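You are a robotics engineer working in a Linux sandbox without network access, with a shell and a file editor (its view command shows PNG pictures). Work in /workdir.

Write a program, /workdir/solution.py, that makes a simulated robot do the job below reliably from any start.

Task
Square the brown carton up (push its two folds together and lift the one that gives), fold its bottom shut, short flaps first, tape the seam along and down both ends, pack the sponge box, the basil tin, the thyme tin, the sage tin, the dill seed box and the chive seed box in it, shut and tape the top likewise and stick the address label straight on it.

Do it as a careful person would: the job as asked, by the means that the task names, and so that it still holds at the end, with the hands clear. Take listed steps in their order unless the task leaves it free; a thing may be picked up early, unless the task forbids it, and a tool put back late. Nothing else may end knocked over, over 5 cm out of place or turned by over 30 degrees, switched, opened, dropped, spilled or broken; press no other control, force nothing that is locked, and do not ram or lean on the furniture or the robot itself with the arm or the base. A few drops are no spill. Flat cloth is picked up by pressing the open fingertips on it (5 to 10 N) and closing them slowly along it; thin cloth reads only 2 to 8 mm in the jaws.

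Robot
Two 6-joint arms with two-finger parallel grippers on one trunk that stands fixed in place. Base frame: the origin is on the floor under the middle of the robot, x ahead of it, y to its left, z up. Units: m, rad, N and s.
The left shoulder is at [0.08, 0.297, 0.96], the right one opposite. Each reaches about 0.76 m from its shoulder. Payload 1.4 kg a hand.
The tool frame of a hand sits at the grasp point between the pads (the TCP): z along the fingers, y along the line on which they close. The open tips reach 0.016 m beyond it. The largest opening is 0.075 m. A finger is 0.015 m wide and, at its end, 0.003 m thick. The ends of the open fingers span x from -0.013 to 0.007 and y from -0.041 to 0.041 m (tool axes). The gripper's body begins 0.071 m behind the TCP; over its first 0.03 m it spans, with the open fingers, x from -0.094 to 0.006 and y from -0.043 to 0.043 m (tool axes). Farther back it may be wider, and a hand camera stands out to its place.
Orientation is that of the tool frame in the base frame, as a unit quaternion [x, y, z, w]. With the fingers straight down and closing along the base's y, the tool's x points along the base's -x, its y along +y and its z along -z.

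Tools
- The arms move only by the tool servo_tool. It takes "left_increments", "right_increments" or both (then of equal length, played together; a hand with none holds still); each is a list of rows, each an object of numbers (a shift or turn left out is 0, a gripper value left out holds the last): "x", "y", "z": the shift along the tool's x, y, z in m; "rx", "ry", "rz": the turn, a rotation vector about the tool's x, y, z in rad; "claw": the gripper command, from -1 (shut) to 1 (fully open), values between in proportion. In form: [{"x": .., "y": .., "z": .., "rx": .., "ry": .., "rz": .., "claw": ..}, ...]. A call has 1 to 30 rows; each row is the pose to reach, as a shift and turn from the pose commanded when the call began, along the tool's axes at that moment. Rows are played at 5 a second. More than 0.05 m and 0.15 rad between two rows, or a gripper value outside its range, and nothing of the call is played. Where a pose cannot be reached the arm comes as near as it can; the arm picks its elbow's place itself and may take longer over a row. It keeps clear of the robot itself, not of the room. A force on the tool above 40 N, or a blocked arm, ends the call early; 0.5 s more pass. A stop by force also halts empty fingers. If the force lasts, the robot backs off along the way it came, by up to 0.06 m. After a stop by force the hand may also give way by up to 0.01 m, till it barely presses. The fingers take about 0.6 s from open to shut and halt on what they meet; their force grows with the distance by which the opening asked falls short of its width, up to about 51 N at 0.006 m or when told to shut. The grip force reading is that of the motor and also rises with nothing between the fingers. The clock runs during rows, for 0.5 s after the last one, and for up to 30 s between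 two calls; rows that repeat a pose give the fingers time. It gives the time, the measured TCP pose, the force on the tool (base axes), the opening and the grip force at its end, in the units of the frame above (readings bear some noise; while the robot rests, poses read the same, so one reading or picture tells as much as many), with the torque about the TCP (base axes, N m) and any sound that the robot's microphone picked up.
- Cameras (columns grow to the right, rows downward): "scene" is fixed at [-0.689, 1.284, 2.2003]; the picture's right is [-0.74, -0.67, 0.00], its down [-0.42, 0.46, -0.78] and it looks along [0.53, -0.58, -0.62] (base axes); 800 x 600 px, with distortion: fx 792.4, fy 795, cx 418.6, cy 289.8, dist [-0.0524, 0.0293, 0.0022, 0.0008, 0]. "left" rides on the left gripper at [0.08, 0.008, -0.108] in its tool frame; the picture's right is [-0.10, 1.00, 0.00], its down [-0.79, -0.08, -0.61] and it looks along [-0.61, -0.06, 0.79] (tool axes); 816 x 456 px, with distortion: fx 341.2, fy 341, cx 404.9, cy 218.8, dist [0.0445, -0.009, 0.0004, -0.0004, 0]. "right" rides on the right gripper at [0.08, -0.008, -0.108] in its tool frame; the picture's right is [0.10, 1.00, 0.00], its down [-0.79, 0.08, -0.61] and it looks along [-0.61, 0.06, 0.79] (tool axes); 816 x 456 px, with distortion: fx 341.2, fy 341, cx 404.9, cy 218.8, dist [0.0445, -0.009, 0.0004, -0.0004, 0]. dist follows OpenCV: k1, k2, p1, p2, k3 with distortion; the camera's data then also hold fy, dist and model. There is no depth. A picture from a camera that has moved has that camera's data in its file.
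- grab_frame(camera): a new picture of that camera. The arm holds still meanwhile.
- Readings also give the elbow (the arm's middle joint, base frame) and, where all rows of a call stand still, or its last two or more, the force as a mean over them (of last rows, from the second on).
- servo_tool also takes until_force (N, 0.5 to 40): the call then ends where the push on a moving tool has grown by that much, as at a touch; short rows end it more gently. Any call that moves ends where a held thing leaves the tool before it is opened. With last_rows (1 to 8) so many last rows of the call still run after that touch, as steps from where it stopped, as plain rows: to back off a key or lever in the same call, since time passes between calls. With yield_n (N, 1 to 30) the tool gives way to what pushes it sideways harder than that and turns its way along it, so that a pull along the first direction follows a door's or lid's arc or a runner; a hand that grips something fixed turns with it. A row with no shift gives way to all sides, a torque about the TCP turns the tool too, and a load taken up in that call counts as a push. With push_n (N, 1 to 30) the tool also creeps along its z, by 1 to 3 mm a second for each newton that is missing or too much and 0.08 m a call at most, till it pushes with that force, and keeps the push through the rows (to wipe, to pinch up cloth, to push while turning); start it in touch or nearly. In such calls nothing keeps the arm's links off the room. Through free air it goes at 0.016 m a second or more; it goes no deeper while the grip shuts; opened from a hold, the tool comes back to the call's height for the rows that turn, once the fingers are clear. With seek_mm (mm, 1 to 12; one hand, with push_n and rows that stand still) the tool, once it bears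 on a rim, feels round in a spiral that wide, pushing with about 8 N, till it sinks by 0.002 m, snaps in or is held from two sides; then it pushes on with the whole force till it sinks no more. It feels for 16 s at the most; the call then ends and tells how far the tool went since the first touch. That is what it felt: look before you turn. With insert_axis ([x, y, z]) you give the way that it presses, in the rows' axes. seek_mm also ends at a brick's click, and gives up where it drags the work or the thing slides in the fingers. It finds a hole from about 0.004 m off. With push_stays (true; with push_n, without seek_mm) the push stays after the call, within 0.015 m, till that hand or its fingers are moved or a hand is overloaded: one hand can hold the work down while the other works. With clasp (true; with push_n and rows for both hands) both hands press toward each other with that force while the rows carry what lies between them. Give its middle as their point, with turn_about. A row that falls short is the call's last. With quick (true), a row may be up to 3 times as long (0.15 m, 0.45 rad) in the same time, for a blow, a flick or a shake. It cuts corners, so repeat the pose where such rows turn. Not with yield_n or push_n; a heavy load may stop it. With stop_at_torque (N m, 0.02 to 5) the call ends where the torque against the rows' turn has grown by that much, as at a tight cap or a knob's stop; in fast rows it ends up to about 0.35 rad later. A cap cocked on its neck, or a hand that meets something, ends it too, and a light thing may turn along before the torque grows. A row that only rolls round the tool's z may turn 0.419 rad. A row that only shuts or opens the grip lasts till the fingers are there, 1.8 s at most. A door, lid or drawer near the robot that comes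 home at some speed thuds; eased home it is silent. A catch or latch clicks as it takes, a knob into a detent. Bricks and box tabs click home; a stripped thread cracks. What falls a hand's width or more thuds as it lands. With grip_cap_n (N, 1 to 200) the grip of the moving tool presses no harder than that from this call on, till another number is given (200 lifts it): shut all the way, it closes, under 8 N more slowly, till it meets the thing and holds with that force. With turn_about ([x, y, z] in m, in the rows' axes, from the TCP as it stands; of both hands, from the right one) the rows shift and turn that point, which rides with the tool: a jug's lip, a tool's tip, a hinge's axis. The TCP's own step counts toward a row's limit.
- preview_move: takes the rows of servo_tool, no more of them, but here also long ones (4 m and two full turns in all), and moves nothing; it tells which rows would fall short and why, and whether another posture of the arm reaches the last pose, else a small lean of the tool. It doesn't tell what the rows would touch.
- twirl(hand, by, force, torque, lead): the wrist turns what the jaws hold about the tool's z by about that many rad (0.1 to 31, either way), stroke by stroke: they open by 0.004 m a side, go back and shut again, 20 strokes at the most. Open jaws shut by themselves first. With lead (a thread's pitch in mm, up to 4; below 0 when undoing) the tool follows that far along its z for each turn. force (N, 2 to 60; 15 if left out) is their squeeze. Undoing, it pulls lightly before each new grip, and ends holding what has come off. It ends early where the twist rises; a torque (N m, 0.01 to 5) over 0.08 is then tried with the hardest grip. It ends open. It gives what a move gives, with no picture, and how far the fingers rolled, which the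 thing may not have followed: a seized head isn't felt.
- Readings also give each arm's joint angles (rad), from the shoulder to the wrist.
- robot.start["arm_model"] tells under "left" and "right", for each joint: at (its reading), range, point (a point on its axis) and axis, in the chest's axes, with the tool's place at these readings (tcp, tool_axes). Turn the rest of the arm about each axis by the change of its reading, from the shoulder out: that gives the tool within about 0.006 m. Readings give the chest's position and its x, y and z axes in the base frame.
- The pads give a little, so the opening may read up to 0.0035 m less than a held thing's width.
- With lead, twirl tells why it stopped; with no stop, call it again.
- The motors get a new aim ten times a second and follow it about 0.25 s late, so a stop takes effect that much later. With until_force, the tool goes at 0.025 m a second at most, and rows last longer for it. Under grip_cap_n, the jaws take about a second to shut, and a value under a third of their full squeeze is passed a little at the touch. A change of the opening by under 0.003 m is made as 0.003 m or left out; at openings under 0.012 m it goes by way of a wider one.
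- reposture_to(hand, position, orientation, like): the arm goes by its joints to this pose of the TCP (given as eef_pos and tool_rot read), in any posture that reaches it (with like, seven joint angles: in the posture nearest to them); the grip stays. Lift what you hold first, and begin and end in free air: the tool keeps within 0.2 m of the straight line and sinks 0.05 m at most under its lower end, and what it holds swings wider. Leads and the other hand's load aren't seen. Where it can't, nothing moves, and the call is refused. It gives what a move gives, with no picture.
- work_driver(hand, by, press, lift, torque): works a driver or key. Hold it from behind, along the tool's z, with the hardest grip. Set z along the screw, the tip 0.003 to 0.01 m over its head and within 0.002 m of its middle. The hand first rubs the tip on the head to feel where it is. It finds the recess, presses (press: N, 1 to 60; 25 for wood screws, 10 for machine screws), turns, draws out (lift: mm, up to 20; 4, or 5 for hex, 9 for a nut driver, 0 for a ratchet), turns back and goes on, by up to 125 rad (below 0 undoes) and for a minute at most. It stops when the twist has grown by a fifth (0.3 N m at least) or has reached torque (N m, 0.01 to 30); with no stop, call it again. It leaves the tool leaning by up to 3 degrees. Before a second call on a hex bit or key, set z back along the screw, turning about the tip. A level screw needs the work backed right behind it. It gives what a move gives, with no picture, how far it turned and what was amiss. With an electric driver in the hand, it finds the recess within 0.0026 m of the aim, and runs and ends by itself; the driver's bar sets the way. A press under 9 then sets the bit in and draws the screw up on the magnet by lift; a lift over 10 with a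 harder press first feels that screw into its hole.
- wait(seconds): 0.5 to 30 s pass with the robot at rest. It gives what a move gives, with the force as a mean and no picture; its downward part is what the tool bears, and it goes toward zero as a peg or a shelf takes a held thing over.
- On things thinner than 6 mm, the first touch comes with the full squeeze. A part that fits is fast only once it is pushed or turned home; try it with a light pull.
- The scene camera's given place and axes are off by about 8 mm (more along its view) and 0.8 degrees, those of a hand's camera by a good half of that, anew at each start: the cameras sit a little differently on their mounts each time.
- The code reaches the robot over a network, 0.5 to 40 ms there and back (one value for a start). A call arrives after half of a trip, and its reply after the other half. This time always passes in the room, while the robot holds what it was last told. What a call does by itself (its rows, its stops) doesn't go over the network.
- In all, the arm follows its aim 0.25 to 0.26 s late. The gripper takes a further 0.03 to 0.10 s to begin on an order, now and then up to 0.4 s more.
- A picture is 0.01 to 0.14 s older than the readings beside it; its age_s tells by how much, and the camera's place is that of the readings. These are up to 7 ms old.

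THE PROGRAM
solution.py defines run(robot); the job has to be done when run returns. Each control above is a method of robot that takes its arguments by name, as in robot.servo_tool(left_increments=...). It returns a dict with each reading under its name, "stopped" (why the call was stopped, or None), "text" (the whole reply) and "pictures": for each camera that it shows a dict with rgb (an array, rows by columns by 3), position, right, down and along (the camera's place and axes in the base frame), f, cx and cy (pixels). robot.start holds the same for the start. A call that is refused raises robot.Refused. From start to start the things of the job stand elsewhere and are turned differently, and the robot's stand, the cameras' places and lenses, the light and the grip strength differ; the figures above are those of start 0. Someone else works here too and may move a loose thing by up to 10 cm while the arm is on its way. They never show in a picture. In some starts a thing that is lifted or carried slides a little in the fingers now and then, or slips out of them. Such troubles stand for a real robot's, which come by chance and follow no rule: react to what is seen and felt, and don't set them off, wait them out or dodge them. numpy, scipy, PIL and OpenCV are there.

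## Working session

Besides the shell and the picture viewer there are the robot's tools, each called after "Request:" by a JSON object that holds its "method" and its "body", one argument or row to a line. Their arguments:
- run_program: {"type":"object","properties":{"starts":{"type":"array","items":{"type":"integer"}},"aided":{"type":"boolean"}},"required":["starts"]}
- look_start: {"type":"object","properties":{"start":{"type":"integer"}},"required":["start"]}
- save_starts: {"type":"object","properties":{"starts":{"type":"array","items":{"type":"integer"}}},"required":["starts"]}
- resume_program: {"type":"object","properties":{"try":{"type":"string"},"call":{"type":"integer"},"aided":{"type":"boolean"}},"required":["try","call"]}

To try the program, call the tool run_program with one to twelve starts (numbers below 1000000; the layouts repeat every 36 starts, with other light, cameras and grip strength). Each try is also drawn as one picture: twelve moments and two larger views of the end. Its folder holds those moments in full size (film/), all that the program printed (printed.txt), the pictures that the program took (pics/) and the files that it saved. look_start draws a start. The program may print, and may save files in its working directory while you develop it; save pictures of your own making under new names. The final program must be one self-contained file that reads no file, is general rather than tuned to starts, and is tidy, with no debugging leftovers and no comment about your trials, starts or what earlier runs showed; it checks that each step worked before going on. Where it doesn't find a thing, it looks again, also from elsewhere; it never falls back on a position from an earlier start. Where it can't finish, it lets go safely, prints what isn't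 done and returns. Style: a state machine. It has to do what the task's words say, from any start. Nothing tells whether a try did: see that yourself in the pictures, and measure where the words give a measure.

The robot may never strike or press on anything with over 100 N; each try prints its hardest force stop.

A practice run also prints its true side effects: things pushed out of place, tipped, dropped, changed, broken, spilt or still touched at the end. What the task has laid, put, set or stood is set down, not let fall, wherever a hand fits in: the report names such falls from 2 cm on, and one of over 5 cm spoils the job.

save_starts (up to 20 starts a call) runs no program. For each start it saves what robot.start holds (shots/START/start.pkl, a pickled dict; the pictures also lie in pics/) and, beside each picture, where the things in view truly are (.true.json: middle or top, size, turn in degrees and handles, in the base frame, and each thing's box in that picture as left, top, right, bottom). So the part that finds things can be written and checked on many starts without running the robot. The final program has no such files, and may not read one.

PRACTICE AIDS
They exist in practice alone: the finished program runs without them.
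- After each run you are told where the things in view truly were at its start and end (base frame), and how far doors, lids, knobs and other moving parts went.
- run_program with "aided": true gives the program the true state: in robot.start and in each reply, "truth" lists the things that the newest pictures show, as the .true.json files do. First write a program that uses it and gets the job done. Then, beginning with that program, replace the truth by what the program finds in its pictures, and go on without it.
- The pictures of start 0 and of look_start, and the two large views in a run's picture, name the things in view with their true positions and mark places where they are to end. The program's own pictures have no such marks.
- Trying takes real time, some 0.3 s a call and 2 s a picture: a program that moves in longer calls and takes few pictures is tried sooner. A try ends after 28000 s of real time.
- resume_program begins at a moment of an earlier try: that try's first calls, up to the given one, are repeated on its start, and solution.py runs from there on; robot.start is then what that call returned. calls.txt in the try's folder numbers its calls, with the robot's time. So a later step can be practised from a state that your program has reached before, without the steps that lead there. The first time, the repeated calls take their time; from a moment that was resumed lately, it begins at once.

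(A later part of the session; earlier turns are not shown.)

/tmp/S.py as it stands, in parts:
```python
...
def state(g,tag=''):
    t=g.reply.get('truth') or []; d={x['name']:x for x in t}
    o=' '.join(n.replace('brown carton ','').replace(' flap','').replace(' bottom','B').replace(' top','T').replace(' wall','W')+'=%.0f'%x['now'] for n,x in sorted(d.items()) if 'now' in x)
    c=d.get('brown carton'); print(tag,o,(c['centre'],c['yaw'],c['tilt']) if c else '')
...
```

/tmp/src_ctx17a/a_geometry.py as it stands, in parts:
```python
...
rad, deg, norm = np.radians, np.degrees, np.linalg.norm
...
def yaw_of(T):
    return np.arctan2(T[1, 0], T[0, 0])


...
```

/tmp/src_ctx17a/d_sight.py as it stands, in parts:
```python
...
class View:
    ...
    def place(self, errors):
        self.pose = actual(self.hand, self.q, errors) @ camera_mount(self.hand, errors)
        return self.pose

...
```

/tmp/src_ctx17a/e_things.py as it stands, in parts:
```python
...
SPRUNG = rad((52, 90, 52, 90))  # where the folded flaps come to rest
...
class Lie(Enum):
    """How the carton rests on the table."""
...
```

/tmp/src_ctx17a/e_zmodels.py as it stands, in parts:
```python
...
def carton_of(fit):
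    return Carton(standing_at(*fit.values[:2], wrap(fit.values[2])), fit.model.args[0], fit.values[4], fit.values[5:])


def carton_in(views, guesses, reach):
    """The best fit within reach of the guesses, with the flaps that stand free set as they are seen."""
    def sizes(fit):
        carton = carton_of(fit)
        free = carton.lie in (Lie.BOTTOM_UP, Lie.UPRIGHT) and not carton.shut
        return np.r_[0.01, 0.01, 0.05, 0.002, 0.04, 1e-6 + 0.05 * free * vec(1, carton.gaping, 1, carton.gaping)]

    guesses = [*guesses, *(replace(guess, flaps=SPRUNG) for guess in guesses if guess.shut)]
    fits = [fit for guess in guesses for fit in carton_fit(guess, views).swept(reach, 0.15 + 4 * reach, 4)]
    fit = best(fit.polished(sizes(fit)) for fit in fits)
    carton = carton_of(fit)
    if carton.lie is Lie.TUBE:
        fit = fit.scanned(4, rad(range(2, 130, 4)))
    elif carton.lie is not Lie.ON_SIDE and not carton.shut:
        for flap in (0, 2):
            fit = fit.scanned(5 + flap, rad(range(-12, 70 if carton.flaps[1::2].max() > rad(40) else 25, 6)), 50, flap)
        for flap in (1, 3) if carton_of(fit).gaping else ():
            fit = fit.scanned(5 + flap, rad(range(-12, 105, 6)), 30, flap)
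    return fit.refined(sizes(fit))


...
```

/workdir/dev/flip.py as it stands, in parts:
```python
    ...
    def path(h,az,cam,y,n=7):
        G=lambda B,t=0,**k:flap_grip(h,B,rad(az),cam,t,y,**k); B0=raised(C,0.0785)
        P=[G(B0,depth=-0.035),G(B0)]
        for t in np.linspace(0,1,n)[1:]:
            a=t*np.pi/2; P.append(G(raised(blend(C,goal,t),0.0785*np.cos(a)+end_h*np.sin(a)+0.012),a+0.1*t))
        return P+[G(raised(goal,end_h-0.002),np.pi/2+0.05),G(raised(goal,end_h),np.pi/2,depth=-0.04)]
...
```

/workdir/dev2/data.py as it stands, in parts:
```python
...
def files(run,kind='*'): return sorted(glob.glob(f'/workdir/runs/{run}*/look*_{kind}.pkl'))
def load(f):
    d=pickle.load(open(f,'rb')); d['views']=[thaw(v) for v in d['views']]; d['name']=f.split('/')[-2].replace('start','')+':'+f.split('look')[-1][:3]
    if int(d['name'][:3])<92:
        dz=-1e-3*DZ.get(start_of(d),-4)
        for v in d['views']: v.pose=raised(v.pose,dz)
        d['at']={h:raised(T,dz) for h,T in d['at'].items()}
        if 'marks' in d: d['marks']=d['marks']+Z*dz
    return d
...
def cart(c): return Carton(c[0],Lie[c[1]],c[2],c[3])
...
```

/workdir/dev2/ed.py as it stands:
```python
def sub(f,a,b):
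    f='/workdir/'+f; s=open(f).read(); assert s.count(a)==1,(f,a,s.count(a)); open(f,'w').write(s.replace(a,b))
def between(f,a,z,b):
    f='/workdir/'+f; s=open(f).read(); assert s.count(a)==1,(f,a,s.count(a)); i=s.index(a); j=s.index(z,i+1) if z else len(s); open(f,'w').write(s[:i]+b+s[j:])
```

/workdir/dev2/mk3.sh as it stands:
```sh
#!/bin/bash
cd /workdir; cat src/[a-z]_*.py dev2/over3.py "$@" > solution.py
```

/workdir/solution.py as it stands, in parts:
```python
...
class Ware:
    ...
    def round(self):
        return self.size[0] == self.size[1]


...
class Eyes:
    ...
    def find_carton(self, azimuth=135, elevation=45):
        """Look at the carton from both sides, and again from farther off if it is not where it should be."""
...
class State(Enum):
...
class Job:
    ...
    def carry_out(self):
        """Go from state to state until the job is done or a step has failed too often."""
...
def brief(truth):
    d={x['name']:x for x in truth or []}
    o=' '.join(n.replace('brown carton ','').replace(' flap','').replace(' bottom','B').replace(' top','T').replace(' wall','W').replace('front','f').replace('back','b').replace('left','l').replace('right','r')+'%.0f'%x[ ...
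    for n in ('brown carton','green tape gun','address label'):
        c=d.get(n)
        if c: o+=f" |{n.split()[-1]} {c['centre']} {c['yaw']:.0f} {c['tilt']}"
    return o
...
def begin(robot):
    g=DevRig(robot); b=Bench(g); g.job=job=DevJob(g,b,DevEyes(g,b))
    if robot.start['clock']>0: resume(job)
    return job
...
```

```bash
cd /workdir && cat > dev2/y3.py <<'E'

def run(robot):
    job=begin(robot); g=job.rig; job.until=(State.FOLD_SHORT,)
    if robot.start['clock']>0: job.eyes.find_carton()
    job.carry_out(); print('END',job.state.name,round(g.reply['clock']),brief(list(g.truth.values())))
E
dev2/mk3.sh dev2/y3.py && python3 -m pyflakes solution.py 2>&1 | head; grep -n "# carton" runs/105_start11/log.txt | cut -c1-220; grep -n "# carton" runs/105_start7/log.txt | cut -c1-220; cat dev2/tc.py | head -40
```

```text
python3.13: No module named pyflakes
55:193.7 # carton n2 share 0.50 cpu 4 TUBE [0.466 0.06 ] yaw 1 open 2 [-0. -0.  0. -0.] dz 4 vs guess [2, -1, -1] ERR [-2, -1, -1]  2 [0. 0. 0. 0.] 
64:221.1 # carton n2 share 0.59 cpu 4 TUBE [0.447 0.087] yaw 3 open 2 [-0. -0.  0. -0.] dz 4 vs guess [7, -3, 3] ERR [-5, 1, 0]  2 [0. 0. 0. 0.] 
87:328.8 # carton n6 share 0.37 cpu 28 TUBE [0.417 0.134] yaw 1 open 10 [-0. -0.  0. -0.] dz 3 vs guess [-29, 168, -2] ERR [-35, 3, 0]  48 [0. 0. 0. 0.] 
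110:442.4 # carton n8 share 0.36 cpu 71  TROUBLE
113:482.2 # carton n2 share 0.45 cpu 4 TUBE [0.42  0.308] yaw 0 open -2 [-0. -0.  0. -0.] dz -1 vs guess [4, -35, -1] ERR [-45, 338, -1]  48 [0. 0. 0. 0.] 
117:488.2 # carton n2 share 0.37 cpu 3 TUBE [0.42  0.342] yaw 0 open -0 [-0. -0.  0. -0.] dz -4 vs guess [0, 34, 0] ERR [-38, 373, -2]  41 [0. 0. 0. 0.] 
132:550.3 # carton n6 share 0.51 cpu 22 TUBE [ 0.351 -0.059] yaw 36 open 30 [-0. -0.  0.  0.] dz 8 vs guess [-89, -149, 36] ERR [-3, 4, 1]  30 [0. 0. 0. 0.] 
136:557.4 # carton n2 share 0.47 cpu 3 TUBE [ 0.351 -0.06 ] yaw 36 open 29 [-0. -0.  0. -0.] dz 7 vs guess [-1, -1, 1] ERR [-4, 3, 1]  30 [0. 0. 0. 0.] 
149:625.3 # carton n6 share 0.58 cpu 24 TUBE [0.322 0.068] yaw 53 open 7 [-0. -0.  0.  0.] dz 9 vs guess [-118, -22, 53] ERR [-2, 3, 0]  9 [0. 0. 0. 0.] 
169:702.6 # carton n6 share 0.46 cpu 12 TUBE [0.266 0.111] yaw 49 open 16 [-0. -0.  0.  0.] dz 10 vs guess [0, 71, -4] ERR [-2, 4, 0]  17 [0. 0. 0. 0.] 
173:709.2 # carton n2 share 0.45 cpu 3 TUBE [0.266 0.11 ] yaw 49 open 16 [-0. -0.  0.  0.] dz 10 vs guess [0, -1, 0] ERR [-3, 3, 0]  17 [0. 0. 0. 0.] 
184:755.1 # carton n2 share 0.48 cpu 4 TUBE [0.266 0.111] yaw 49 open 8 [-0. -0.  0.  0.] dz 8 vs guess [1, 1, 0] ERR [-2, 3, 0]  9 [0. 0. 0. 0.] 
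188:761.7 # carton n2 share 0.47 cpu 3 TUBE [0.266 0.112] yaw 49 open 8 [-0. -0.  0.  0.] dz 8 vs guess [0, 0, 0] ERR [-1, 3, 0]  9 [0. 0. 0. 0.] 
194:774.9 # carton n2 share 0.47 cpu 3 TUBE [0.267 0.112] yaw 49 open 8 [-0. -0.  0.  0.] dz 8 vs guess [0, 0, 0] ERR [-1, 2, 0]  9 [0. 0. 0. 0.] 
198:781.0 # carton n2 share 0.47 cpu 3 TUBE [0.266 0.112] yaw 49 open 8 [-0. -0.  0.  0.] dz 8 vs guess [0, 1, 0] ERR [-1, 3, 0]  9 [0. 0. 0. 0.] 
209:810.0 # carton n2 share 0.45 cpu 3 TUBE [0.266 0.113] yaw 49 open 8 [-0. -0.  0.  0.] dz 7 vs guess [1, 0, 0] ERR [-1, 3, 0]  9 [0. 0. 0. 0.] 
213:816.2 # carton n2 share 0.47 cpu 3 TUBE [0.266 0.112] yaw 49 open 8 [-0. -0.  0.  0.] dz 8 vs guess [0, -1, 0] ERR [-1, 3, 0]  9 [0. 0. 0. 0.] 
224:885.4 # carton n4 share 0.48 cpu 14 TUBE [0.308 0.027] yaw 75 open 8 [-0. -0.  0.  0.] dz 8 vs guess [-132, -63, 75] ERR [-1, 4, 0]  9 [0. 0. 0. 0.] 
235:931.5 # carton n2 share 0.44 cpu 4 TUBE [0.308 0.026] yaw 75 open 8 [-0. -0.  0.  0.] dz 8 vs guess [0, 0, 0] ERR [-1, 4, 0]  9 [0. 0. 0. 0.] 
55:193.8 # carton n2 share 0.63 cpu 3 TUBE [0.486 0.098] yaw -16 open 2 [-0.  0. -0.  0.] dz 3 vs guess [0, 0, -1] ERR [-3, -1, 0]  2 [0. 0. 0. 0.] 
64:221.4 # carton n2 share 0.64 cpu 4 TUBE [0.441 0.119] yaw -1 open 2 [-0. -0.  0.  0.] dz 2 vs guess [19, -1, -1] ERR [-2, 1, 0]  2 [0. 0. 0. 0.] 
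83:269.9 # carton n2 share 0.60 cpu 12 TUBE [ 0.44  -0.008] yaw -0 open 31 [-0.  0.  0.  0.] dz 2 vs guess [2, -7, 1] ERR [-3, 0, 1]  31 [0. 0. 0. 0.] 
87:285.4 # carton n2 share 0.54 cpu 3 TUBE [ 0.44  -0.008] yaw -0 open 31 [-0.  0.  0.  0.] dz 2 vs guess [-1, 0, 0] ERR [-3, 0, 1]  31 [0. 0. 0. 0.] 
98:332.0 # carton n4 share 0.49 cpu 14 TUBE [0.411 0.083] yaw 3 open 8 [-0.  0.  0.  0.] dz 14 vs guess [1, -7, 3] ERR [-7, -13, 0]  2 [0. 0. 0. 0.] 
108:363.3 # carton n4 share 0.62 cpu 6 TUBE [0.415 0.096] yaw 3 open 3 [-0.  0.  0.  0.] dz 0 vs guess [80, 51, 4] ERR [-3, 0, 0]  2 [0. 0. 0. 0.] 
112:369.8 # carton n2 share 0.65 cpu 3 TUBE [0.415 0.096] yaw 3 open 3 [-0.  0.  0.  0.] dz -2 vs guess [0, 0, 0] ERR [-3, 0, 0]  2 [0. 0. 0. 0.] 
121:394.5 # carton n2 share 0.65 cpu 3 TUBE [0.413 0.106] yaw 2 open 2 [-0.  0.  0.  0.] dz 2 vs guess [3, -2, 2] ERR [-3, 2, 0]  2 [0. 0. 0. 0.] 
140:445.0 # carton n2 share 0.54 cpu 12 TUBE [ 0.417 -0.022] yaw 2 open 32 [-0.  0.  0.  0.] dz 2 vs guess [-1, -8, 1] ERR [-4, -1, 0]  32 [0. 0. 0. 0.] 
144:460.2 # carton n2 share 0.53 cpu 3 TUBE [ 0.416 -0.021] yaw 3 open 32 [-0.  0.  0.  0.] dz 2 vs guess [-1, 1, 0] ERR [-5, 1, 1]  32 [0. 0. 0. 0.] 
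153:492.4 # carton n2 share 0.33 cpu 4 TUBE [0.421 0.084] yaw 3 open 17 [-0.  0.  0.  0.] dz -5 vs guess [-1, -6, 3] ERR [-1, -30, 0]  2 [0. 0. 0. 0.] 
172:550.8 # carton n4 share 0.67 cpu 7 TUBE [0.418 0.093] yaw 3 open 3 [-0.  0.  0.  0.] dz -2 vs guess [-2, 129, 0] ERR [-5, 1, 0]  2 [0. 0. 0. 0.] 
176:557.5 # carton n2 share 0.62 cpu 3 TUBE [0.42  0.092] yaw 3 open 2 [-0.  0.  0.  0.] dz 0 vs guess [1, -1, 0] ERR [-3, 0, 0]  2 [0. 0. 0. 0.] 
185:583.5 # carton n2 share 0.64 cpu 4 TUBE [0.415 0.106] yaw 2 open 2 [-0.  0.  0.  0.] dz 2 vs guess [5, -2, 2] ERR [-3, 1, 0]  2 [0. 0. 0. 0.] 
204:635.2 # carton n2 share 0.55 cpu 12 TUBE [ 0.42  -0.022] yaw 3 open 32 [-0.  0.  0.  0.] dz 3 vs guess [0, -8, 1] ERR [-2, 1, 0]  31 [0. 0. 0. 0.] 
208:650.8 # carton n2 share 0.53 cpu 3 TUBE [ 0.418 -0.024] yaw 3 open 32 [-0.  0.  0.  0.] dz 2 vs guess [-1, -1, 0] ERR [-4, -1, 0]  31 [0. 0. 0. 0.] 
219:694.8 # carton n4 share 0.61 cpu 12 TUBE [0.408 0.114] yaw 3 open 3 [-0.  0.  0.  0.] dz -1 vs guess [-2, 24, 3] ERR [-3, 0, 0]  2 [0. 0. 0. 0.] 
238:743.0 # carton n2 share 0.58 cpu 12 TUBE [ 0.416 -0.014] yaw 5 open 26 [-0.  0.  0.  0.] dz 2 vs guess [2, -8, 2] ERR [-2, 2, 1]  26 [0. 0. 0. 0.] 
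242:758.0 # carton n2 share 0.55 cpu 3 TUBE [ 0.416 -0.015] yaw 5 open 26 [-0.  0.  0.  0.] dz 1 vs guess [0, -1, 0] ERR [-2, 0, 1]  26 [0. 0. 0. 0.] 
253:804.9 # carton n4 share 0.66 cpu 13 TUBE [0.407 0.098] yaw 4 open 2 [-0.  0.  0.  0.] dz 2 vs guess [-3, 8, 4] ERR [-5, 1, 0]  2 [0. 0. 0. 0.] 
272:853.5 # carton n2 share 0.53 cpu 11 TUBE [ 0.42  -0.032] yaw 5 open 28 [-0.  0.  0.  0.] dz 2 vs guess [3, -10, 1] ERR [-2, 1, 0]  28 [0. 0. 0. 0.] 
276:868.0 # carton n2 share 0.48 cpu 3 TUBE [ 0.418 -0.032] yaw 5 open 28 [-0.  0.  0.  0.] dz 2 vs guess [-2, 0, 0] ERR [-4, 0, 0]  28 [0. 0. 0. 0.] 
287:916.7 # carton n4 share 0.61 cpu 13 TUBE [0.409 0.109] yaw 2 open 2 [-0.  0.  0.  0.] dz 3 vs guess [-1, 19, 2] ERR [-4, 1, 0]  2 [0. 0. 0. 0.] 
306:965.0 # carton n2 share 0.57 cpu 11 TUBE [ 0.417 -0.021] yaw 3 open 27 [-0.  0.  0.  0.] dz 1 vs guess [4, -10, 1] ERR [-2, -1, 0]  26 [0. 0. 0. 0.] 
from data import *
fs=[f for r in sys.argv[3:] or ('091','088','086') for f in files(r,'carton')]; step=int(sys.argv[2]); out=[]
for f in fs[int(sys.argv[1])::step]:
    d=load(f); c=cart(d['carton']); t0=time.process_time(); gs=[cart(g) for g in d['guesses']]
    for reach in (0.04,0.13):
        x=carton_in(d['views'],gs,reach)
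        if x.share>0.34: break
    lie=x.model.args[0]; t=time.process_time()-t0
    tr=cfit(c,d['views']).polished(SIZES*np.r_[1,1,1,1,1,[1e-4]*4])
    out.append(dict(f=f,name=d['name'],lie=lie.name,true=c.lie.name,values=x.values,tv=cvals(c),share=x.share,merit=x.merit,extent=x.extent,tshare=tr.share,tmerit=tr.merit,guess=cvals(gs[0]),t=t,reach=reach))
    pickle.dump(out,open(f'/tmp/tc{sys.argv[1]}.pkl','wb'))
```

```bash
cd /workdir && python3 - <<'E'
import sys; sys.path.insert(0,'dev2')
from ed import *
sub('src/e_zmodels.py',"""    guesses = [*guesses, *(replace(guess, flaps=SPRUNG) for guess in guesses if guess.shut)]
""","""    guesses = [*guesses, *(replace(guess, flaps=SPRUNG) for guess in guesses if guess.shut),
               *(replace(guess, opening=opening) for guess in guesses for opening in rad((2, 28, 55, 85))
                 if guess.lie is Lie.TUBE and abs(opening - guess.opening) > rad(12))]
""")
E
cat > /tmp/t1.py <<'E'
from data import *
import re
for f in files('105_start11','carton')[int(sys.argv[1]):8:2]+files('105_start7','carton')[2+int(sys.argv[1]):14:2]:
    d=load(f); gs=[cart(g) for g in d['guesses']]; t0=time.process_time(); t=d['truth']; c=t['brown carton']
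    if gs[0].lie is not Lie.TUBE: continue
    o=''
    for reach in (0.04,0.13):
        x=carton_in(d['views'][:2],gs,reach); k=carton_of(x)
        o+=f" | r{reach} sh {x.share:.2f} {k.place[:2,3].round(3)} y{deg(yaw_of(k.place)):.0f} o{deg(k.opening):.0f} dz{x.values[3]*1e3:.0f}"
        if x.share>0.42: break
    print(d['name'],round(d['clock']),len(gs),o,'TRUE',c['centre'][:2],round(t.get('brown carton left wall',{}).get('now',-1)),round(time.process_time()-t0))
E
(dev2/py /tmp/t1.py 0 > /tmp/o0 & dev2/py /tmp/t1.py 1 > /tmp/o1; wait); sort /tmp/o0 /tmp/o1 | cut -c1-200
```

```text
105_11:002 194 1  | r0.04 sh 0.50 [0.466 0.06 ] y1 o2 dz4 TRUE [0.468, 0.061] 2 4
105_11:004 221 2  | r0.04 sh 0.59 [0.447 0.087] y3 o2 dz4 TRUE [0.452, 0.086] 2 5
105_11:006 329 3  | r0.04 sh 0.50 [0.449 0.123] y1 o52 dz0 TRUE [0.452, 0.131] 48 6
105_11:008 442 3  | r0.04 sh 0.45 [ 0.469 -0.029] y1 o49 dz3 TRUE [0.471, -0.029] 48 6
105_11:009 482 1  | r0.04 sh 0.45 [0.42  0.308] y0 o-2 dz-1 TRUE [0.471, -0.029] 48 3
105_11:010 488 1  | r0.04 sh 0.37 [0.42  0.342] y0 o-0 dz-4 | r0.13 sh 0.27 [0.468 0.376] y-3 o83 dz3 TRUE [0.471, -0.029] 41 17
105_11:012 550 2  | r0.04 sh 0.29 [0.422 0.101] y-0 o-1 dz-1 | r0.13 sh 0.32 [0.421 0.094] y-0 o-1 dz-1 TRUE [0.356, -0.06] 30 24
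105_11:013 557 1  | r0.04 sh 0.47 [ 0.351 -0.06 ] y36 o29 dz7 TRUE [0.356, -0.06] 30 3
105_7:006 270 3  | r0.04 sh 0.60 [ 0.44  -0.008] y-0 o31 dz2 TRUE [0.443, -0.008] 31 7
105_7:007 285 1  | r0.04 sh 0.54 [ 0.44  -0.008] y-0 o31 dz2 TRUE [0.443, -0.008] 31 3
105_7:009 332 2  | r0.04 sh 0.62 [0.414 0.096] y3 o3 dz-1 TRUE [0.418, 0.096] 2 6
105_7:011 363 2  | r0.04 sh 0.60 [0.415 0.095] y2 o3 dz2 TRUE [0.418, 0.096] 2 5
105_7:012 370 1  | r0.04 sh 0.65 [0.415 0.096] y3 o3 dz-2 TRUE [0.418, 0.096] 2 4
105_7:014 394 2  | r0.04 sh 0.65 [0.413 0.106] y2 o2 dz2 TRUE [0.416, 0.105] 2 6
105_7:016 445 3  | r0.04 sh 0.54 [ 0.417 -0.022] y2 o32 dz2 TRUE [0.421, -0.021] 32 7
105_7:017 460 1  | r0.04 sh 0.53 [ 0.416 -0.021] y3 o32 dz2 TRUE [0.421, -0.021] 32 4
105_7:019 492 2  | r0.04 sh 0.64 [0.418 0.113] y3 o2 dz2 TRUE [0.421, 0.114] 2 5
105_7:021 551 3  | r0.04 sh 0.66 [0.419 0.091] y2 o2 dz2 TRUE [0.423, 0.092] 2 7
105_7:022 558 1  | r0.04 sh 0.62 [0.42  0.092] y3 o2 dz0 TRUE [0.423, 0.092] 2 4
105_7:024 584 2  | r0.04 sh 0.64 [0.415 0.106] y2 o2 dz2 TRUE [0.418, 0.105] 2 6
```

Request:
{"method": "run_program", "body": {
  "starts": [7,9,11,12,13],
  "aided": true
}}

```text
start 7: the program ran to its end; ended at 420 s after 177 calls; force stops 0; side effects: none; picture: runs/106_start7/film.png
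truly, at the start (base frame, m): brown carton middle [0.489, 0.098, 0.742], turned -106.0 degrees; sponge box middle [0.512, 0.433, 0.77], turned -100.0 degrees; brown carton inside top [0.446, 0.11, 0.818], turned -106.0 degrees; basil tin middle [0.325, 0.375, 0.765], turned -110.0 degrees; thyme tin middle [0.411, 0.356, 0.765], turned -102.0 degrees; sage tin middle [0.497, 0.337, 0.765], turned -95.0 degrees; dill seed box middle [0.344, 0.47, 0.761], turned -105.0 degrees; chive seed box middle [0.424, 0.452, 0.761], turned -103.0 degrees; address label middle [0.504, -0.415, 0.824], turned -91.0 degrees; brown carton back bottom flap middle [0.363, -0.023, 0.751], turned to 0.0 degrees (shut 90.0, open 0.0); brown carton right bottom flap middle [0.358, -0.057, 0.744], turned to -0.0 degrees (shut 90.0, open 0.0); goods board middle [0.422, 0.405, 0.744], turned -102.0 degrees; brown carton back wall middle [0.449, -0.047, 0.751], turned to 178.0 degrees (shut 90.0, open 0.0); brown carton front bottom flap middle [0.404, 0.122, 0.742], turned to 0.0 degrees (shut 90.0, open 0.0); brown carton left bottom flap middle [0.417, 0.155, 0.748], turned to 0.0 degrees (shut 90.0, open 0.0); brown carton left wall middle [0.499, 0.132, 0.748], turned to 2.0 degrees (shut 90.0, open 0.0)
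truly, at the end (base frame, m): brown carton middle [0.342, -0.048, 0.866], turned -80.0 degrees; sponge box middle [0.512, 0.433, 0.77], turned -100.0 degrees; brown carton inside top [0.417, -0.035, 0.911], turned -80.0 degrees; basil tin middle [0.325, 0.375, 0.765], turned -110.0 degrees; thyme tin middle [0.406, 0.356, 0.765], turned -105.0 degrees; sage tin middle [0.498, 0.341, 0.765], turned -97.0 degrees; dill seed box middle [0.344, 0.47, 0.761], turned -105.0 degrees; chive seed box middle [0.424, 0.452, 0.761], turned -103.0 degrees; address label middle [0.504, -0.415, 0.824], turned -91.0 degrees; brown carton left bottom flap middle [0.399, 0.068, 0.951], turned to 0.0 degrees (shut 90.0, open 0.0); brown carton right bottom flap middle [0.438, -0.153, 0.951], turned to -0.1 degrees (shut 90.0, open 0.0); brown carton front bottom flap middle [0.342, -0.048, 0.955], turned to 0.3 degrees (shut 90.0, open 0.0); brown carton left wall middle [0.399, 0.068, 0.866], turned to 83.9 degrees (shut 90.0, open 0.0); brown carton right wall middle [0.438, -0.153, 0.866], turned to 83.9 degrees (shut 90.0, open 0.0); brown carton back bottom flap middle [0.494, -0.037, 0.955], turned to 0.7 degrees (shut 90.0, open 0.0); brown carton left top flap middle [0.399, 0.068, 0.782], turned to 0.1 degrees (shut 90.0, open 0.0)
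truly, parts that move: brown carton back bottom flap turns from 90 (shut) to 0 (open) degrees: 0 at the start, -2.2 to 5.3 on the way, 0.7 at the end; brown carton right bottom flap turns from 90 (shut) to 0 (open) degrees: -0 at the start, -0.1 to -0 on the way, -0.1 at the end; brown carton back wall turns from 90 (shut) to 0 (open) degrees: 178 at the start, 45 to 178 on the way, 96.1 at the end; brown carton front bottom flap turns from 90 (shut) to 0 (open) degrees: 0 at the start, 0 to 0.3 on the way, 0.3 at the end; brown carton left bottom flap turns from 90 (shut) to 0 (open) degrees: 0 at the start, 0 to 0 on the way, 0 at the end; brown carton left wall turns from 90 (shut) to 0 (open) degrees: 2 at the start, 2 to 116.7 on the way, 83.9 at the end; brown carton left top flap turns from 90 (shut) to 0 (open) degrees: 0 at the start, 0 to 0.1 on the way, 0.1 at the end; brown carton front top flap turns from 90 (shut) to 0 (open) degrees: 0 at the start, 0 to 0 on the way, 0 at the end
SURVEY 0; OPEN 156; SQUARE 322; STAND 373; END DONE 420 bB1 bT0 bW96 fB0 fT0 lB0 lT0 lW84 rB-0 rT-0 rW84 |carton [0.342, -0.048, 0.866] -80 90 |gun [0.512, -0.279, 0.778] -1 0 |label [0.504, -0.415, 0.824] -91 0

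start 9: the program ran to its end; ended at 607 s after 244 calls; force stops 0; side effects: none; picture: runs/106_start9/film.png
truly, at the start (base frame, m): brown carton middle [0.512, 0.008, 0.742], turned -86.0 degrees; sponge box middle [0.456, 0.397, 0.77], turned 2.0 degrees; brown carton inside top [0.468, 0.005, 0.818], turned -86.0 degrees; basil tin middle [0.551, 0.226, 0.765], turned -9.0 degrees; thyme tin middle [0.552, 0.314, 0.765], turned -1.0 degrees; sage tin middle [0.553, 0.402, 0.765], turned 7.0 degrees; dill seed box middle [0.453, 0.225, 0.761], turned -3.0 degrees; chive seed box middle [0.454, 0.307, 0.761], turned -1.0 degrees; address label middle [0.577, -0.497, 0.824], turned -97.0 degrees; brown carton front bottom flap middle [0.424, 0.002, 0.742], turned to 0.0 degrees (shut 90.0, open 0.0); brown carton back bottom flap middle [0.435, -0.148, 0.751], turned to 0.0 degrees (shut 90.0, open 0.0); brown carton left bottom flap middle [0.425, 0.037, 0.748], turned to 0.0 degrees (shut 90.0, open 0.0); brown carton right bottom flap middle [0.442, -0.183, 0.744], turned to -0.0 degrees (shut 90.0, open 0.0); brown carton back wall middle [0.524, -0.141, 0.751], turned to 178.0 degrees (shut 90.0, open 0.0); brown carton left wall middle [0.509, 0.043, 0.748], turned to 2.0 degrees (shut 90.0, open 0.0); brown carton left top flap middle [0.594, 0.05, 0.748], turned to 0.0 degrees (shut 90.0, open 0.0)
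truly, at the end (base frame, m): brown carton middle [0.379, -0.025, 0.866], turned -78.0 degrees; sponge box middle [0.456, 0.41, 0.77], turned 2.0 degrees; brown carton inside top [0.455, -0.009, 0.911], turned -78.0 degrees; basil tin middle [0.558, 0.252, 0.765], turned 1.0 degrees; thyme tin middle [0.552, 0.326, 0.765], turned -1.0 degrees; sage tin middle [0.553, 0.414, 0.765], turned 7.0 degrees; dill seed box middle [0.451, 0.243, 0.761], turned 1.0 degrees; chive seed box middle [0.454, 0.32, 0.761], turned -1.0 degrees; address label middle [0.577, -0.497, 0.824], turned -97.0 degrees; brown carton right bottom flap middle [0.478, -0.126, 0.951], turned to 0.0 degrees (shut 90.0, open 0.0); brown carton left bottom flap middle [0.433, 0.094, 0.951], turned to -1.5 degrees (shut 90.0, open 0.0); brown carton front bottom flap middle [0.38, -0.025, 0.955], turned to 0.4 degrees (shut 90.0, open 0.0); brown carton right wall middle [0.478, -0.126, 0.866], turned to 84.3 degrees (shut 90.0, open 0.0); brown carton left wall middle [0.434, 0.093, 0.866], turned to 84.3 degrees (shut 90.0, open 0.0); brown carton back bottom flap middle [0.531, -0.008, 0.955], turned to 1.1 degrees (shut 90.0, open 0.0); brown carton right top flap middle [0.478, -0.126, 0.782], turned to 0.0 degrees (shut 90.0, open 0.0)
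truly, parts that move: brown carton front bottom flap turns from 90 (shut) to 0 (open) degrees: 0 at the start, 0 to 0.5 on the way, 0.4 at the end; brown carton back bottom flap turns from 90 (shut) to 0 (open) degrees: 0 at the start, -4.3 to 5.7 on the way, 1.1 at the end; brown carton left bottom flap turns from 90 (shut) to 0 (open) degrees: 0 at the start, -1.5 to 0 on the way, -1.5 at the end; brown carton right bottom flap turns from 90 (shut) to 0 (open) degrees: -0 at the start, -0 to 0.1 on the way, 0 at the end; brown carton back wall turns from 90 (shut) to 0 (open) degrees: 178 at the start, 45 to 178 on the way, 95.7 at the end; brown carton left wall turns from 90 (shut) to 0 (open) degrees: 2 at the start, 2 to 116.9 on the way, 84.3 at the end; brown carton left top flap turns from 90 (shut) to 0 (open) degrees: 0 at the start, -0.1 to 0.1 on the way, 0.1 at the end; brown carton back top flap turns from 90 (shut) to 0 (open) degrees: 0 at the start, 0 to 0.2 on the way, 0.1 at the end
SURVEY 0; OPEN 154; Trying to open the flat carton: a finger slipped over a fold.
  at 427 open:1932 break_open:1969
SQUARE 509; STAND 560; END DONE 607 bB1 bT0 bW96 fB0 fT0 lB-2 lT0 lW84 rB0 rT0 rW84 |carton [0.379, -0.025, 0.866] -78 90 |gun [0.598, -0.363, 0.778] -7 0 |label [0.577, -0.497, 0.824] -97 0

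start 11: the program ran to its end; ended at 372 s after 160 calls; force stops 0; side effects: none; picture: runs/106_start11/film.png
truly, at the start (base frame, m): brown carton middle [0.468, 0.061, 0.742], turned -88.0 degrees; sponge box middle [0.565, 0.404, 0.77], turned -90.0 degrees; brown carton inside top [0.424, 0.059, 0.818], turned -88.0 degrees; basil tin middle [0.39, 0.315, 0.765], turned -101.0 degrees; thyme tin middle [0.478, 0.311, 0.765], turned -93.0 degrees; sage tin middle [0.566, 0.307, 0.765], turned -85.0 degrees; dill seed box middle [0.393, 0.412, 0.761], turned -95.0 degrees; chive seed box middle [0.475, 0.408, 0.761], turned -93.0 degrees; address label middle [0.506, -0.429, 0.824], turned -84.0 degrees; brown carton back bottom flap middle [0.385, -0.092, 0.751], turned to 0.0 degrees (shut 90.0, open 0.0); brown carton front bottom flap middle [0.38, 0.058, 0.742], turned to 0.0 degrees (shut 90.0, open 0.0); brown carton left bottom flap middle [0.382, 0.093, 0.748], turned to 0.0 degrees (shut 90.0, open 0.0); brown carton back wall middle [0.473, -0.089, 0.751], turned to 178.0 degrees (shut 90.0, open 0.0); brown carton left wall middle [0.467, 0.096, 0.748], turned to 2.0 degrees (shut 90.0, open 0.0); goods board middle [0.481, 0.361, 0.744], turned -93.0 degrees; brown carton back top flap middle [0.562, -0.086, 0.751], turned to 0.0 degrees (shut 90.0, open 0.0)
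truly, at the end (base frame, m): brown carton middle [0.331, -0.069, 0.866], turned -80.0 degrees; sponge box middle [0.566, 0.408, 0.77], turned -90.0 degrees; brown carton inside top [0.406, -0.055, 0.911], turned -80.0 degrees; basil tin middle [0.392, 0.319, 0.765], turned -101.0 degrees; thyme tin middle [0.492, 0.337, 0.765], turned -80.0 degrees; sage tin middle [0.567, 0.31, 0.765], turned -85.0 degrees; dill seed box middle [0.394, 0.416, 0.761], turned -95.0 degrees; chive seed box middle [0.476, 0.412, 0.761], turned -93.0 degrees; address label middle [0.506, -0.429, 0.824], turned -84.0 degrees; brown carton front bottom flap middle [0.331, -0.069, 0.955], turned to 1.1 degrees (shut 90.0, open 0.0); brown carton left bottom flap middle [0.388, 0.044, 0.951], turned to 0.0 degrees (shut 90.0, open 0.0); brown carton right bottom flap middle [0.427, -0.176, 0.951], turned to -0.0 degrees (shut 90.0, open 0.0); brown carton left wall middle [0.388, 0.044, 0.866], turned to 81.6 degrees (shut 90.0, open 0.0); brown carton right wall middle [0.427, -0.176, 0.866], turned to 81.6 degrees (shut 90.0, open 0.0); brown carton back bottom flap middle [0.484, -0.063, 0.955], turned to 0.8 degrees (shut 90.0, open 0.0); brown carton left top flap middle [0.388, 0.044, 0.782], turned to 0.4 degrees (shut 90.0, open 0.0)
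truly, parts that move: brown carton back bottom flap turns from 90 (shut) to 0 (open) degrees: 0 at the start, -2.4 to 5.2 on the way, 0.8 at the end; brown carton front bottom flap turns from 90 (shut) to 0 (open) degrees: 0 at the start, 0 to 1.1 on the way, 1.1 at the end; brown carton left bottom flap turns from 90 (shut) to 0 (open) degrees: 0 at the start, 0 to 0 on the way, 0 at the end; brown carton back wall turns from 90 (shut) to 0 (open) degrees: 178 at the start, 45 to 178 on the way, 98.4 at the end; brown carton left wall turns from 90 (shut) to 0 (open) degrees: 2 at the start, 2 to 116.5 on the way, 81.6 at the end; brown carton back top flap turns from 90 (shut) to 0 (open) degrees: 0 at the start, 0 to 0 on the way, 0 at the end; brown carton left top flap turns from 90 (shut) to 0 (open) degrees: 0 at the start, 0 to 0.4 on the way, 0.4 at the end; brown carton front top flap turns from 90 (shut) to 0 (open) degrees: 0 at the start, 0 to 0 on the way, 0 at the end
SURVEY 0; OPEN 156; SQUARE 271; STAND 324; END DONE 372 bB1 bT0 bW98 fB1 fT0 lB0 lT0 lW82 rB-0 rT-0 rW82 |carton [0.331, -0.069, 0.866] -80 90 |gun [0.495, -0.293, 0.778] 6 0 |label [0.506, -0.429, 0.824] -84 0

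start 12: the program ran to its end; ended at 389 s after 165 calls; force stops 0; side effects: none; picture: runs/106_start12/film.png
truly, at the start (base frame, m): brown carton middle [0.445, 0.09, 0.742], turned -70.0 degrees; sponge box middle [0.6, 0.418, 0.77], turned -86.0 degrees; brown carton inside top [0.404, 0.074, 0.818], turned -70.0 degrees; basil tin middle [0.432, 0.317, 0.765], turned -96.0 degrees; thyme tin middle [0.52, 0.319, 0.765], turned -88.0 degrees; sage tin middle [0.608, 0.321, 0.765], turned -81.0 degrees; dill seed box middle [0.428, 0.414, 0.761], turned -91.0 degrees; chive seed box middle [0.51, 0.416, 0.761], turned -89.0 degrees; address label middle [0.416, -0.467, 0.824], turned -103.0 degrees; brown carton front bottom flap middle [0.362, 0.059, 0.742], turned to 0.0 degrees (shut 90.0, open 0.0); brown carton left bottom flap middle [0.354, 0.093, 0.748], turned to 0.0 degrees (shut 90.0, open 0.0); brown carton back bottom flap middle [0.414, -0.082, 0.751], turned to 0.0 degrees (shut 90.0, open 0.0); brown carton left wall middle [0.433, 0.123, 0.748], turned to 2.0 degrees (shut 90.0, open 0.0); goods board middle [0.519, 0.369, 0.744], turned -88.0 degrees; brown carton back wall middle [0.498, -0.051, 0.751], turned to 178.0 degrees (shut 90.0, open 0.0); brown carton left top flap middle [0.513, 0.152, 0.748], turned to 0.0 degrees (shut 90.0, open 0.0)
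truly, at the end (base frame, m): brown carton middle [0.315, -0.068, 0.866], turned -80.0 degrees; sponge box middle [0.6, 0.419, 0.77], turned -86.0 degrees; brown carton inside top [0.39, -0.055, 0.911], turned -80.0 degrees; basil tin middle [0.432, 0.318, 0.765], turned -97.0 degrees; thyme tin middle [0.52, 0.32, 0.765], turned -89.0 degrees; sage tin middle [0.608, 0.322, 0.765], turned -81.0 degrees; dill seed box middle [0.428, 0.415, 0.761], turned -92.0 degrees; chive seed box middle [0.51, 0.417, 0.761], turned -89.0 degrees; address label middle [0.416, -0.467, 0.824], turned -103.0 degrees; brown carton front bottom flap middle [0.315, -0.068, 0.955], turned to 0.5 degrees (shut 90.0, open 0.0); brown carton left bottom flap middle [0.373, 0.034, 0.951], turned to 0.0 degrees (shut 90.0, open 0.0); brown carton right bottom flap middle [0.409, -0.187, 0.951], turned to -0.0 degrees (shut 90.0, open 0.0); brown carton left wall middle [0.373, 0.034, 0.866], turned to 73.8 degrees (shut 90.0, open 0.0); brown carton right wall middle [0.409, -0.187, 0.866], turned to 73.8 degrees (shut 90.0, open 0.0); brown carton back bottom flap middle [0.466, -0.085, 0.955], turned to 1.1 degrees (shut 90.0, open 0.0); brown carton back wall middle [0.467, -0.085, 0.866], turned to 106.2 degrees (shut 90.0, open 0.0)
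truly, parts that move: brown carton front bottom flap turns from 90 (shut) to 0 (open) degrees: 0 at the start, 0 to 0.5 on the way, 0.5 at the end; brown carton left bottom flap turns from 90 (shut) to 0 (open) degrees: 0 at the start, 0 to 0 on the way, 0 at the end; brown carton back bottom flap turns from 90 (shut) to 0 (open) degrees: 0 at the start, -3.3 to 3.5 on the way, 1.1 at the end; brown carton left wall turns from 90 (shut) to 0 (open) degrees: 2 at the start, 2 to 116.9 on the way, 73.8 at the end; brown carton back wall turns from 90 (shut) to 0 (open) degrees: 178 at the start, 45 to 178 on the way, 106.2 at the end; brown carton left top flap turns from 90 (shut) to 0 (open) degrees: 0 at the start, 0 to 0.5 on the way, 0.5 at the end; brown carton front top flap turns from 90 (shut) to 0 (open) degrees: 0 at the start, 0 to 0.8 on the way, 0.8 at the end; brown carton back top flap turns from 90 (shut) to 0 (open) degrees: -0.2 at the start, -0.2 to -0.2 on the way, -0.2 at the end
SURVEY 0; OPEN 154; SQUARE 289; STAND 342; END DONE 389 bB1 bT-0 bW106 fB0 fT1 lB0 lT0 lW74 rB-0 rT-0 rW74 |carton [0.315, -0.068, 0.866] -80 90 |gun [0.452, -0.335, 0.778] -13 0 |label [0.416, -0.467, 0.824] -103 0

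start 13: the program ran to its end; ended at 470 s after 197 calls; force stops 1, the hardest at 40 N; side effects: none; picture: runs/106_start13/film.png
truly, at the start (base frame, m): brown carton middle [0.397, 0.074, 0.742], turned -80.0 degrees; sponge box middle [0.458, 0.271, 0.77], turned 175.0 degrees; brown carton inside top [0.353, 0.067, 0.818], turned -80.0 degrees; basil tin middle [0.385, 0.453, 0.765], turned 164.0 degrees; thyme tin middle [0.373, 0.366, 0.765], turned 172.0 degrees; sage tin middle [0.361, 0.279, 0.765], turned -180.0 degrees; dill seed box middle [0.482, 0.442, 0.761], turned 169.0 degrees; chive seed box middle [0.471, 0.36, 0.761], turned 172.0 degrees; address label middle [0.402, -0.449, 0.824], turned -90.0 degrees; brown carton front bottom flap middle [0.309, 0.059, 0.742], turned to 0.0 degrees (shut 90.0, open 0.0); brown carton left bottom flap middle [0.307, 0.094, 0.748], turned to 0.0 degrees (shut 90.0, open 0.0); brown carton back bottom flap middle [0.334, -0.089, 0.751], turned to 0.0 degrees (shut 90.0, open 0.0); goods board middle [0.423, 0.359, 0.744], turned 172.0 degrees; brown carton left wall middle [0.391, 0.109, 0.748], turned to 2.0 degrees (shut 90.0, open 0.0); brown carton back wall middle [0.422, -0.074, 0.751], turned to 178.0 degrees (shut 90.0, open 0.0); brown carton left top flap middle [0.474, 0.123, 0.748], turned to 0.0 degrees (shut 90.0, open 0.0)
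truly, at the end (base frame, m): brown carton middle [0.33, -0.066, 0.866], turned -90.0 degrees; sponge box middle [0.465, 0.285, 0.77], turned 171.0 degrees; brown carton inside top [0.406, -0.067, 0.911], turned -90.0 degrees; basil tin middle [0.39, 0.464, 0.765], turned 165.0 degrees; thyme tin middle [0.378, 0.377, 0.765], turned 172.0 degrees; sage tin middle [0.371, 0.302, 0.765], turned -164.0 degrees; dill seed box middle [0.486, 0.454, 0.761], turned 169.0 degrees; chive seed box middle [0.475, 0.372, 0.761], turned 172.0 degrees; address label middle [0.402, -0.449, 0.824], turned -90.0 degrees; brown carton left bottom flap middle [0.407, 0.037, 0.951], turned to 0.0 degrees (shut 90.0, open 0.0); brown carton right bottom flap middle [0.405, -0.187, 0.951], turned to -0.0 degrees (shut 90.0, open 0.0); brown carton front bottom flap middle [0.33, -0.066, 0.955], turned to 0.8 degrees (shut 90.0, open 0.0); brown carton left wall middle [0.407, 0.037, 0.866], turned to 83.8 degrees (shut 90.0, open 0.0); brown carton right wall middle [0.405, -0.187, 0.866], turned to 83.8 degrees (shut 90.0, open 0.0); brown carton back bottom flap middle [0.482, -0.084, 0.955], turned to 0.8 degrees (shut 90.0, open 0.0); brown carton left top flap middle [0.407, 0.037, 0.782], turned to 0.0 degrees (shut 90.0, open 0.0)
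truly, parts that move: brown carton front bottom flap turns from 90 (shut) to 0 (open) degrees: 0 at the start, 0 to 0.8 on the way, 0.8 at the end; brown carton left bottom flap turns from 90 (shut) to 0 (open) degrees: 0 at the start, 0 to 0 on the way, 0 at the end; brown carton back bottom flap turns from 90 (shut) to 0 (open) degrees: 0 at the start, -2.1 to 4.9 on the way, 0.8 at the end; brown carton left wall turns from 90 (shut) to 0 (open) degrees: 2 at the start, 2 to 115.9 on the way, 83.8 at the end; brown carton back wall turns from 90 (shut) to 0 (open) degrees: 178 at the start, 45 to 178 on the way, 96.2 at the end; brown carton left top flap turns from 90 (shut) to 0 (open) degrees: 0 at the start, 0 to 0 on the way, 0 at the end; brown carton front top flap turns from 90 (shut) to 0 (open) degrees: 0 at the start, 0 to 0.1 on the way, 0.1 at the end; brown carton back top flap turns from 90 (shut) to 0 (open) degrees: 0 at the start, 0 to 0 on the way, 0 at the end
SURVEY 0; OPEN 158; Trying to open the flat carton: a hand met something.
  at 218 open:1932 break_open:1962 work:1809
SQUARE 373; STAND 424; END DONE 470 bB1 bT0 bW96 fB1 fT0 lB0 lT0 lW84 rB-0 rT-0 rW84 |carton [0.33, -0.066, 0.866] -90 90 |gun [0.407, -0.313, 0.778] 0 0 |label [0.402, -0.449, 0.824] -90 0
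```

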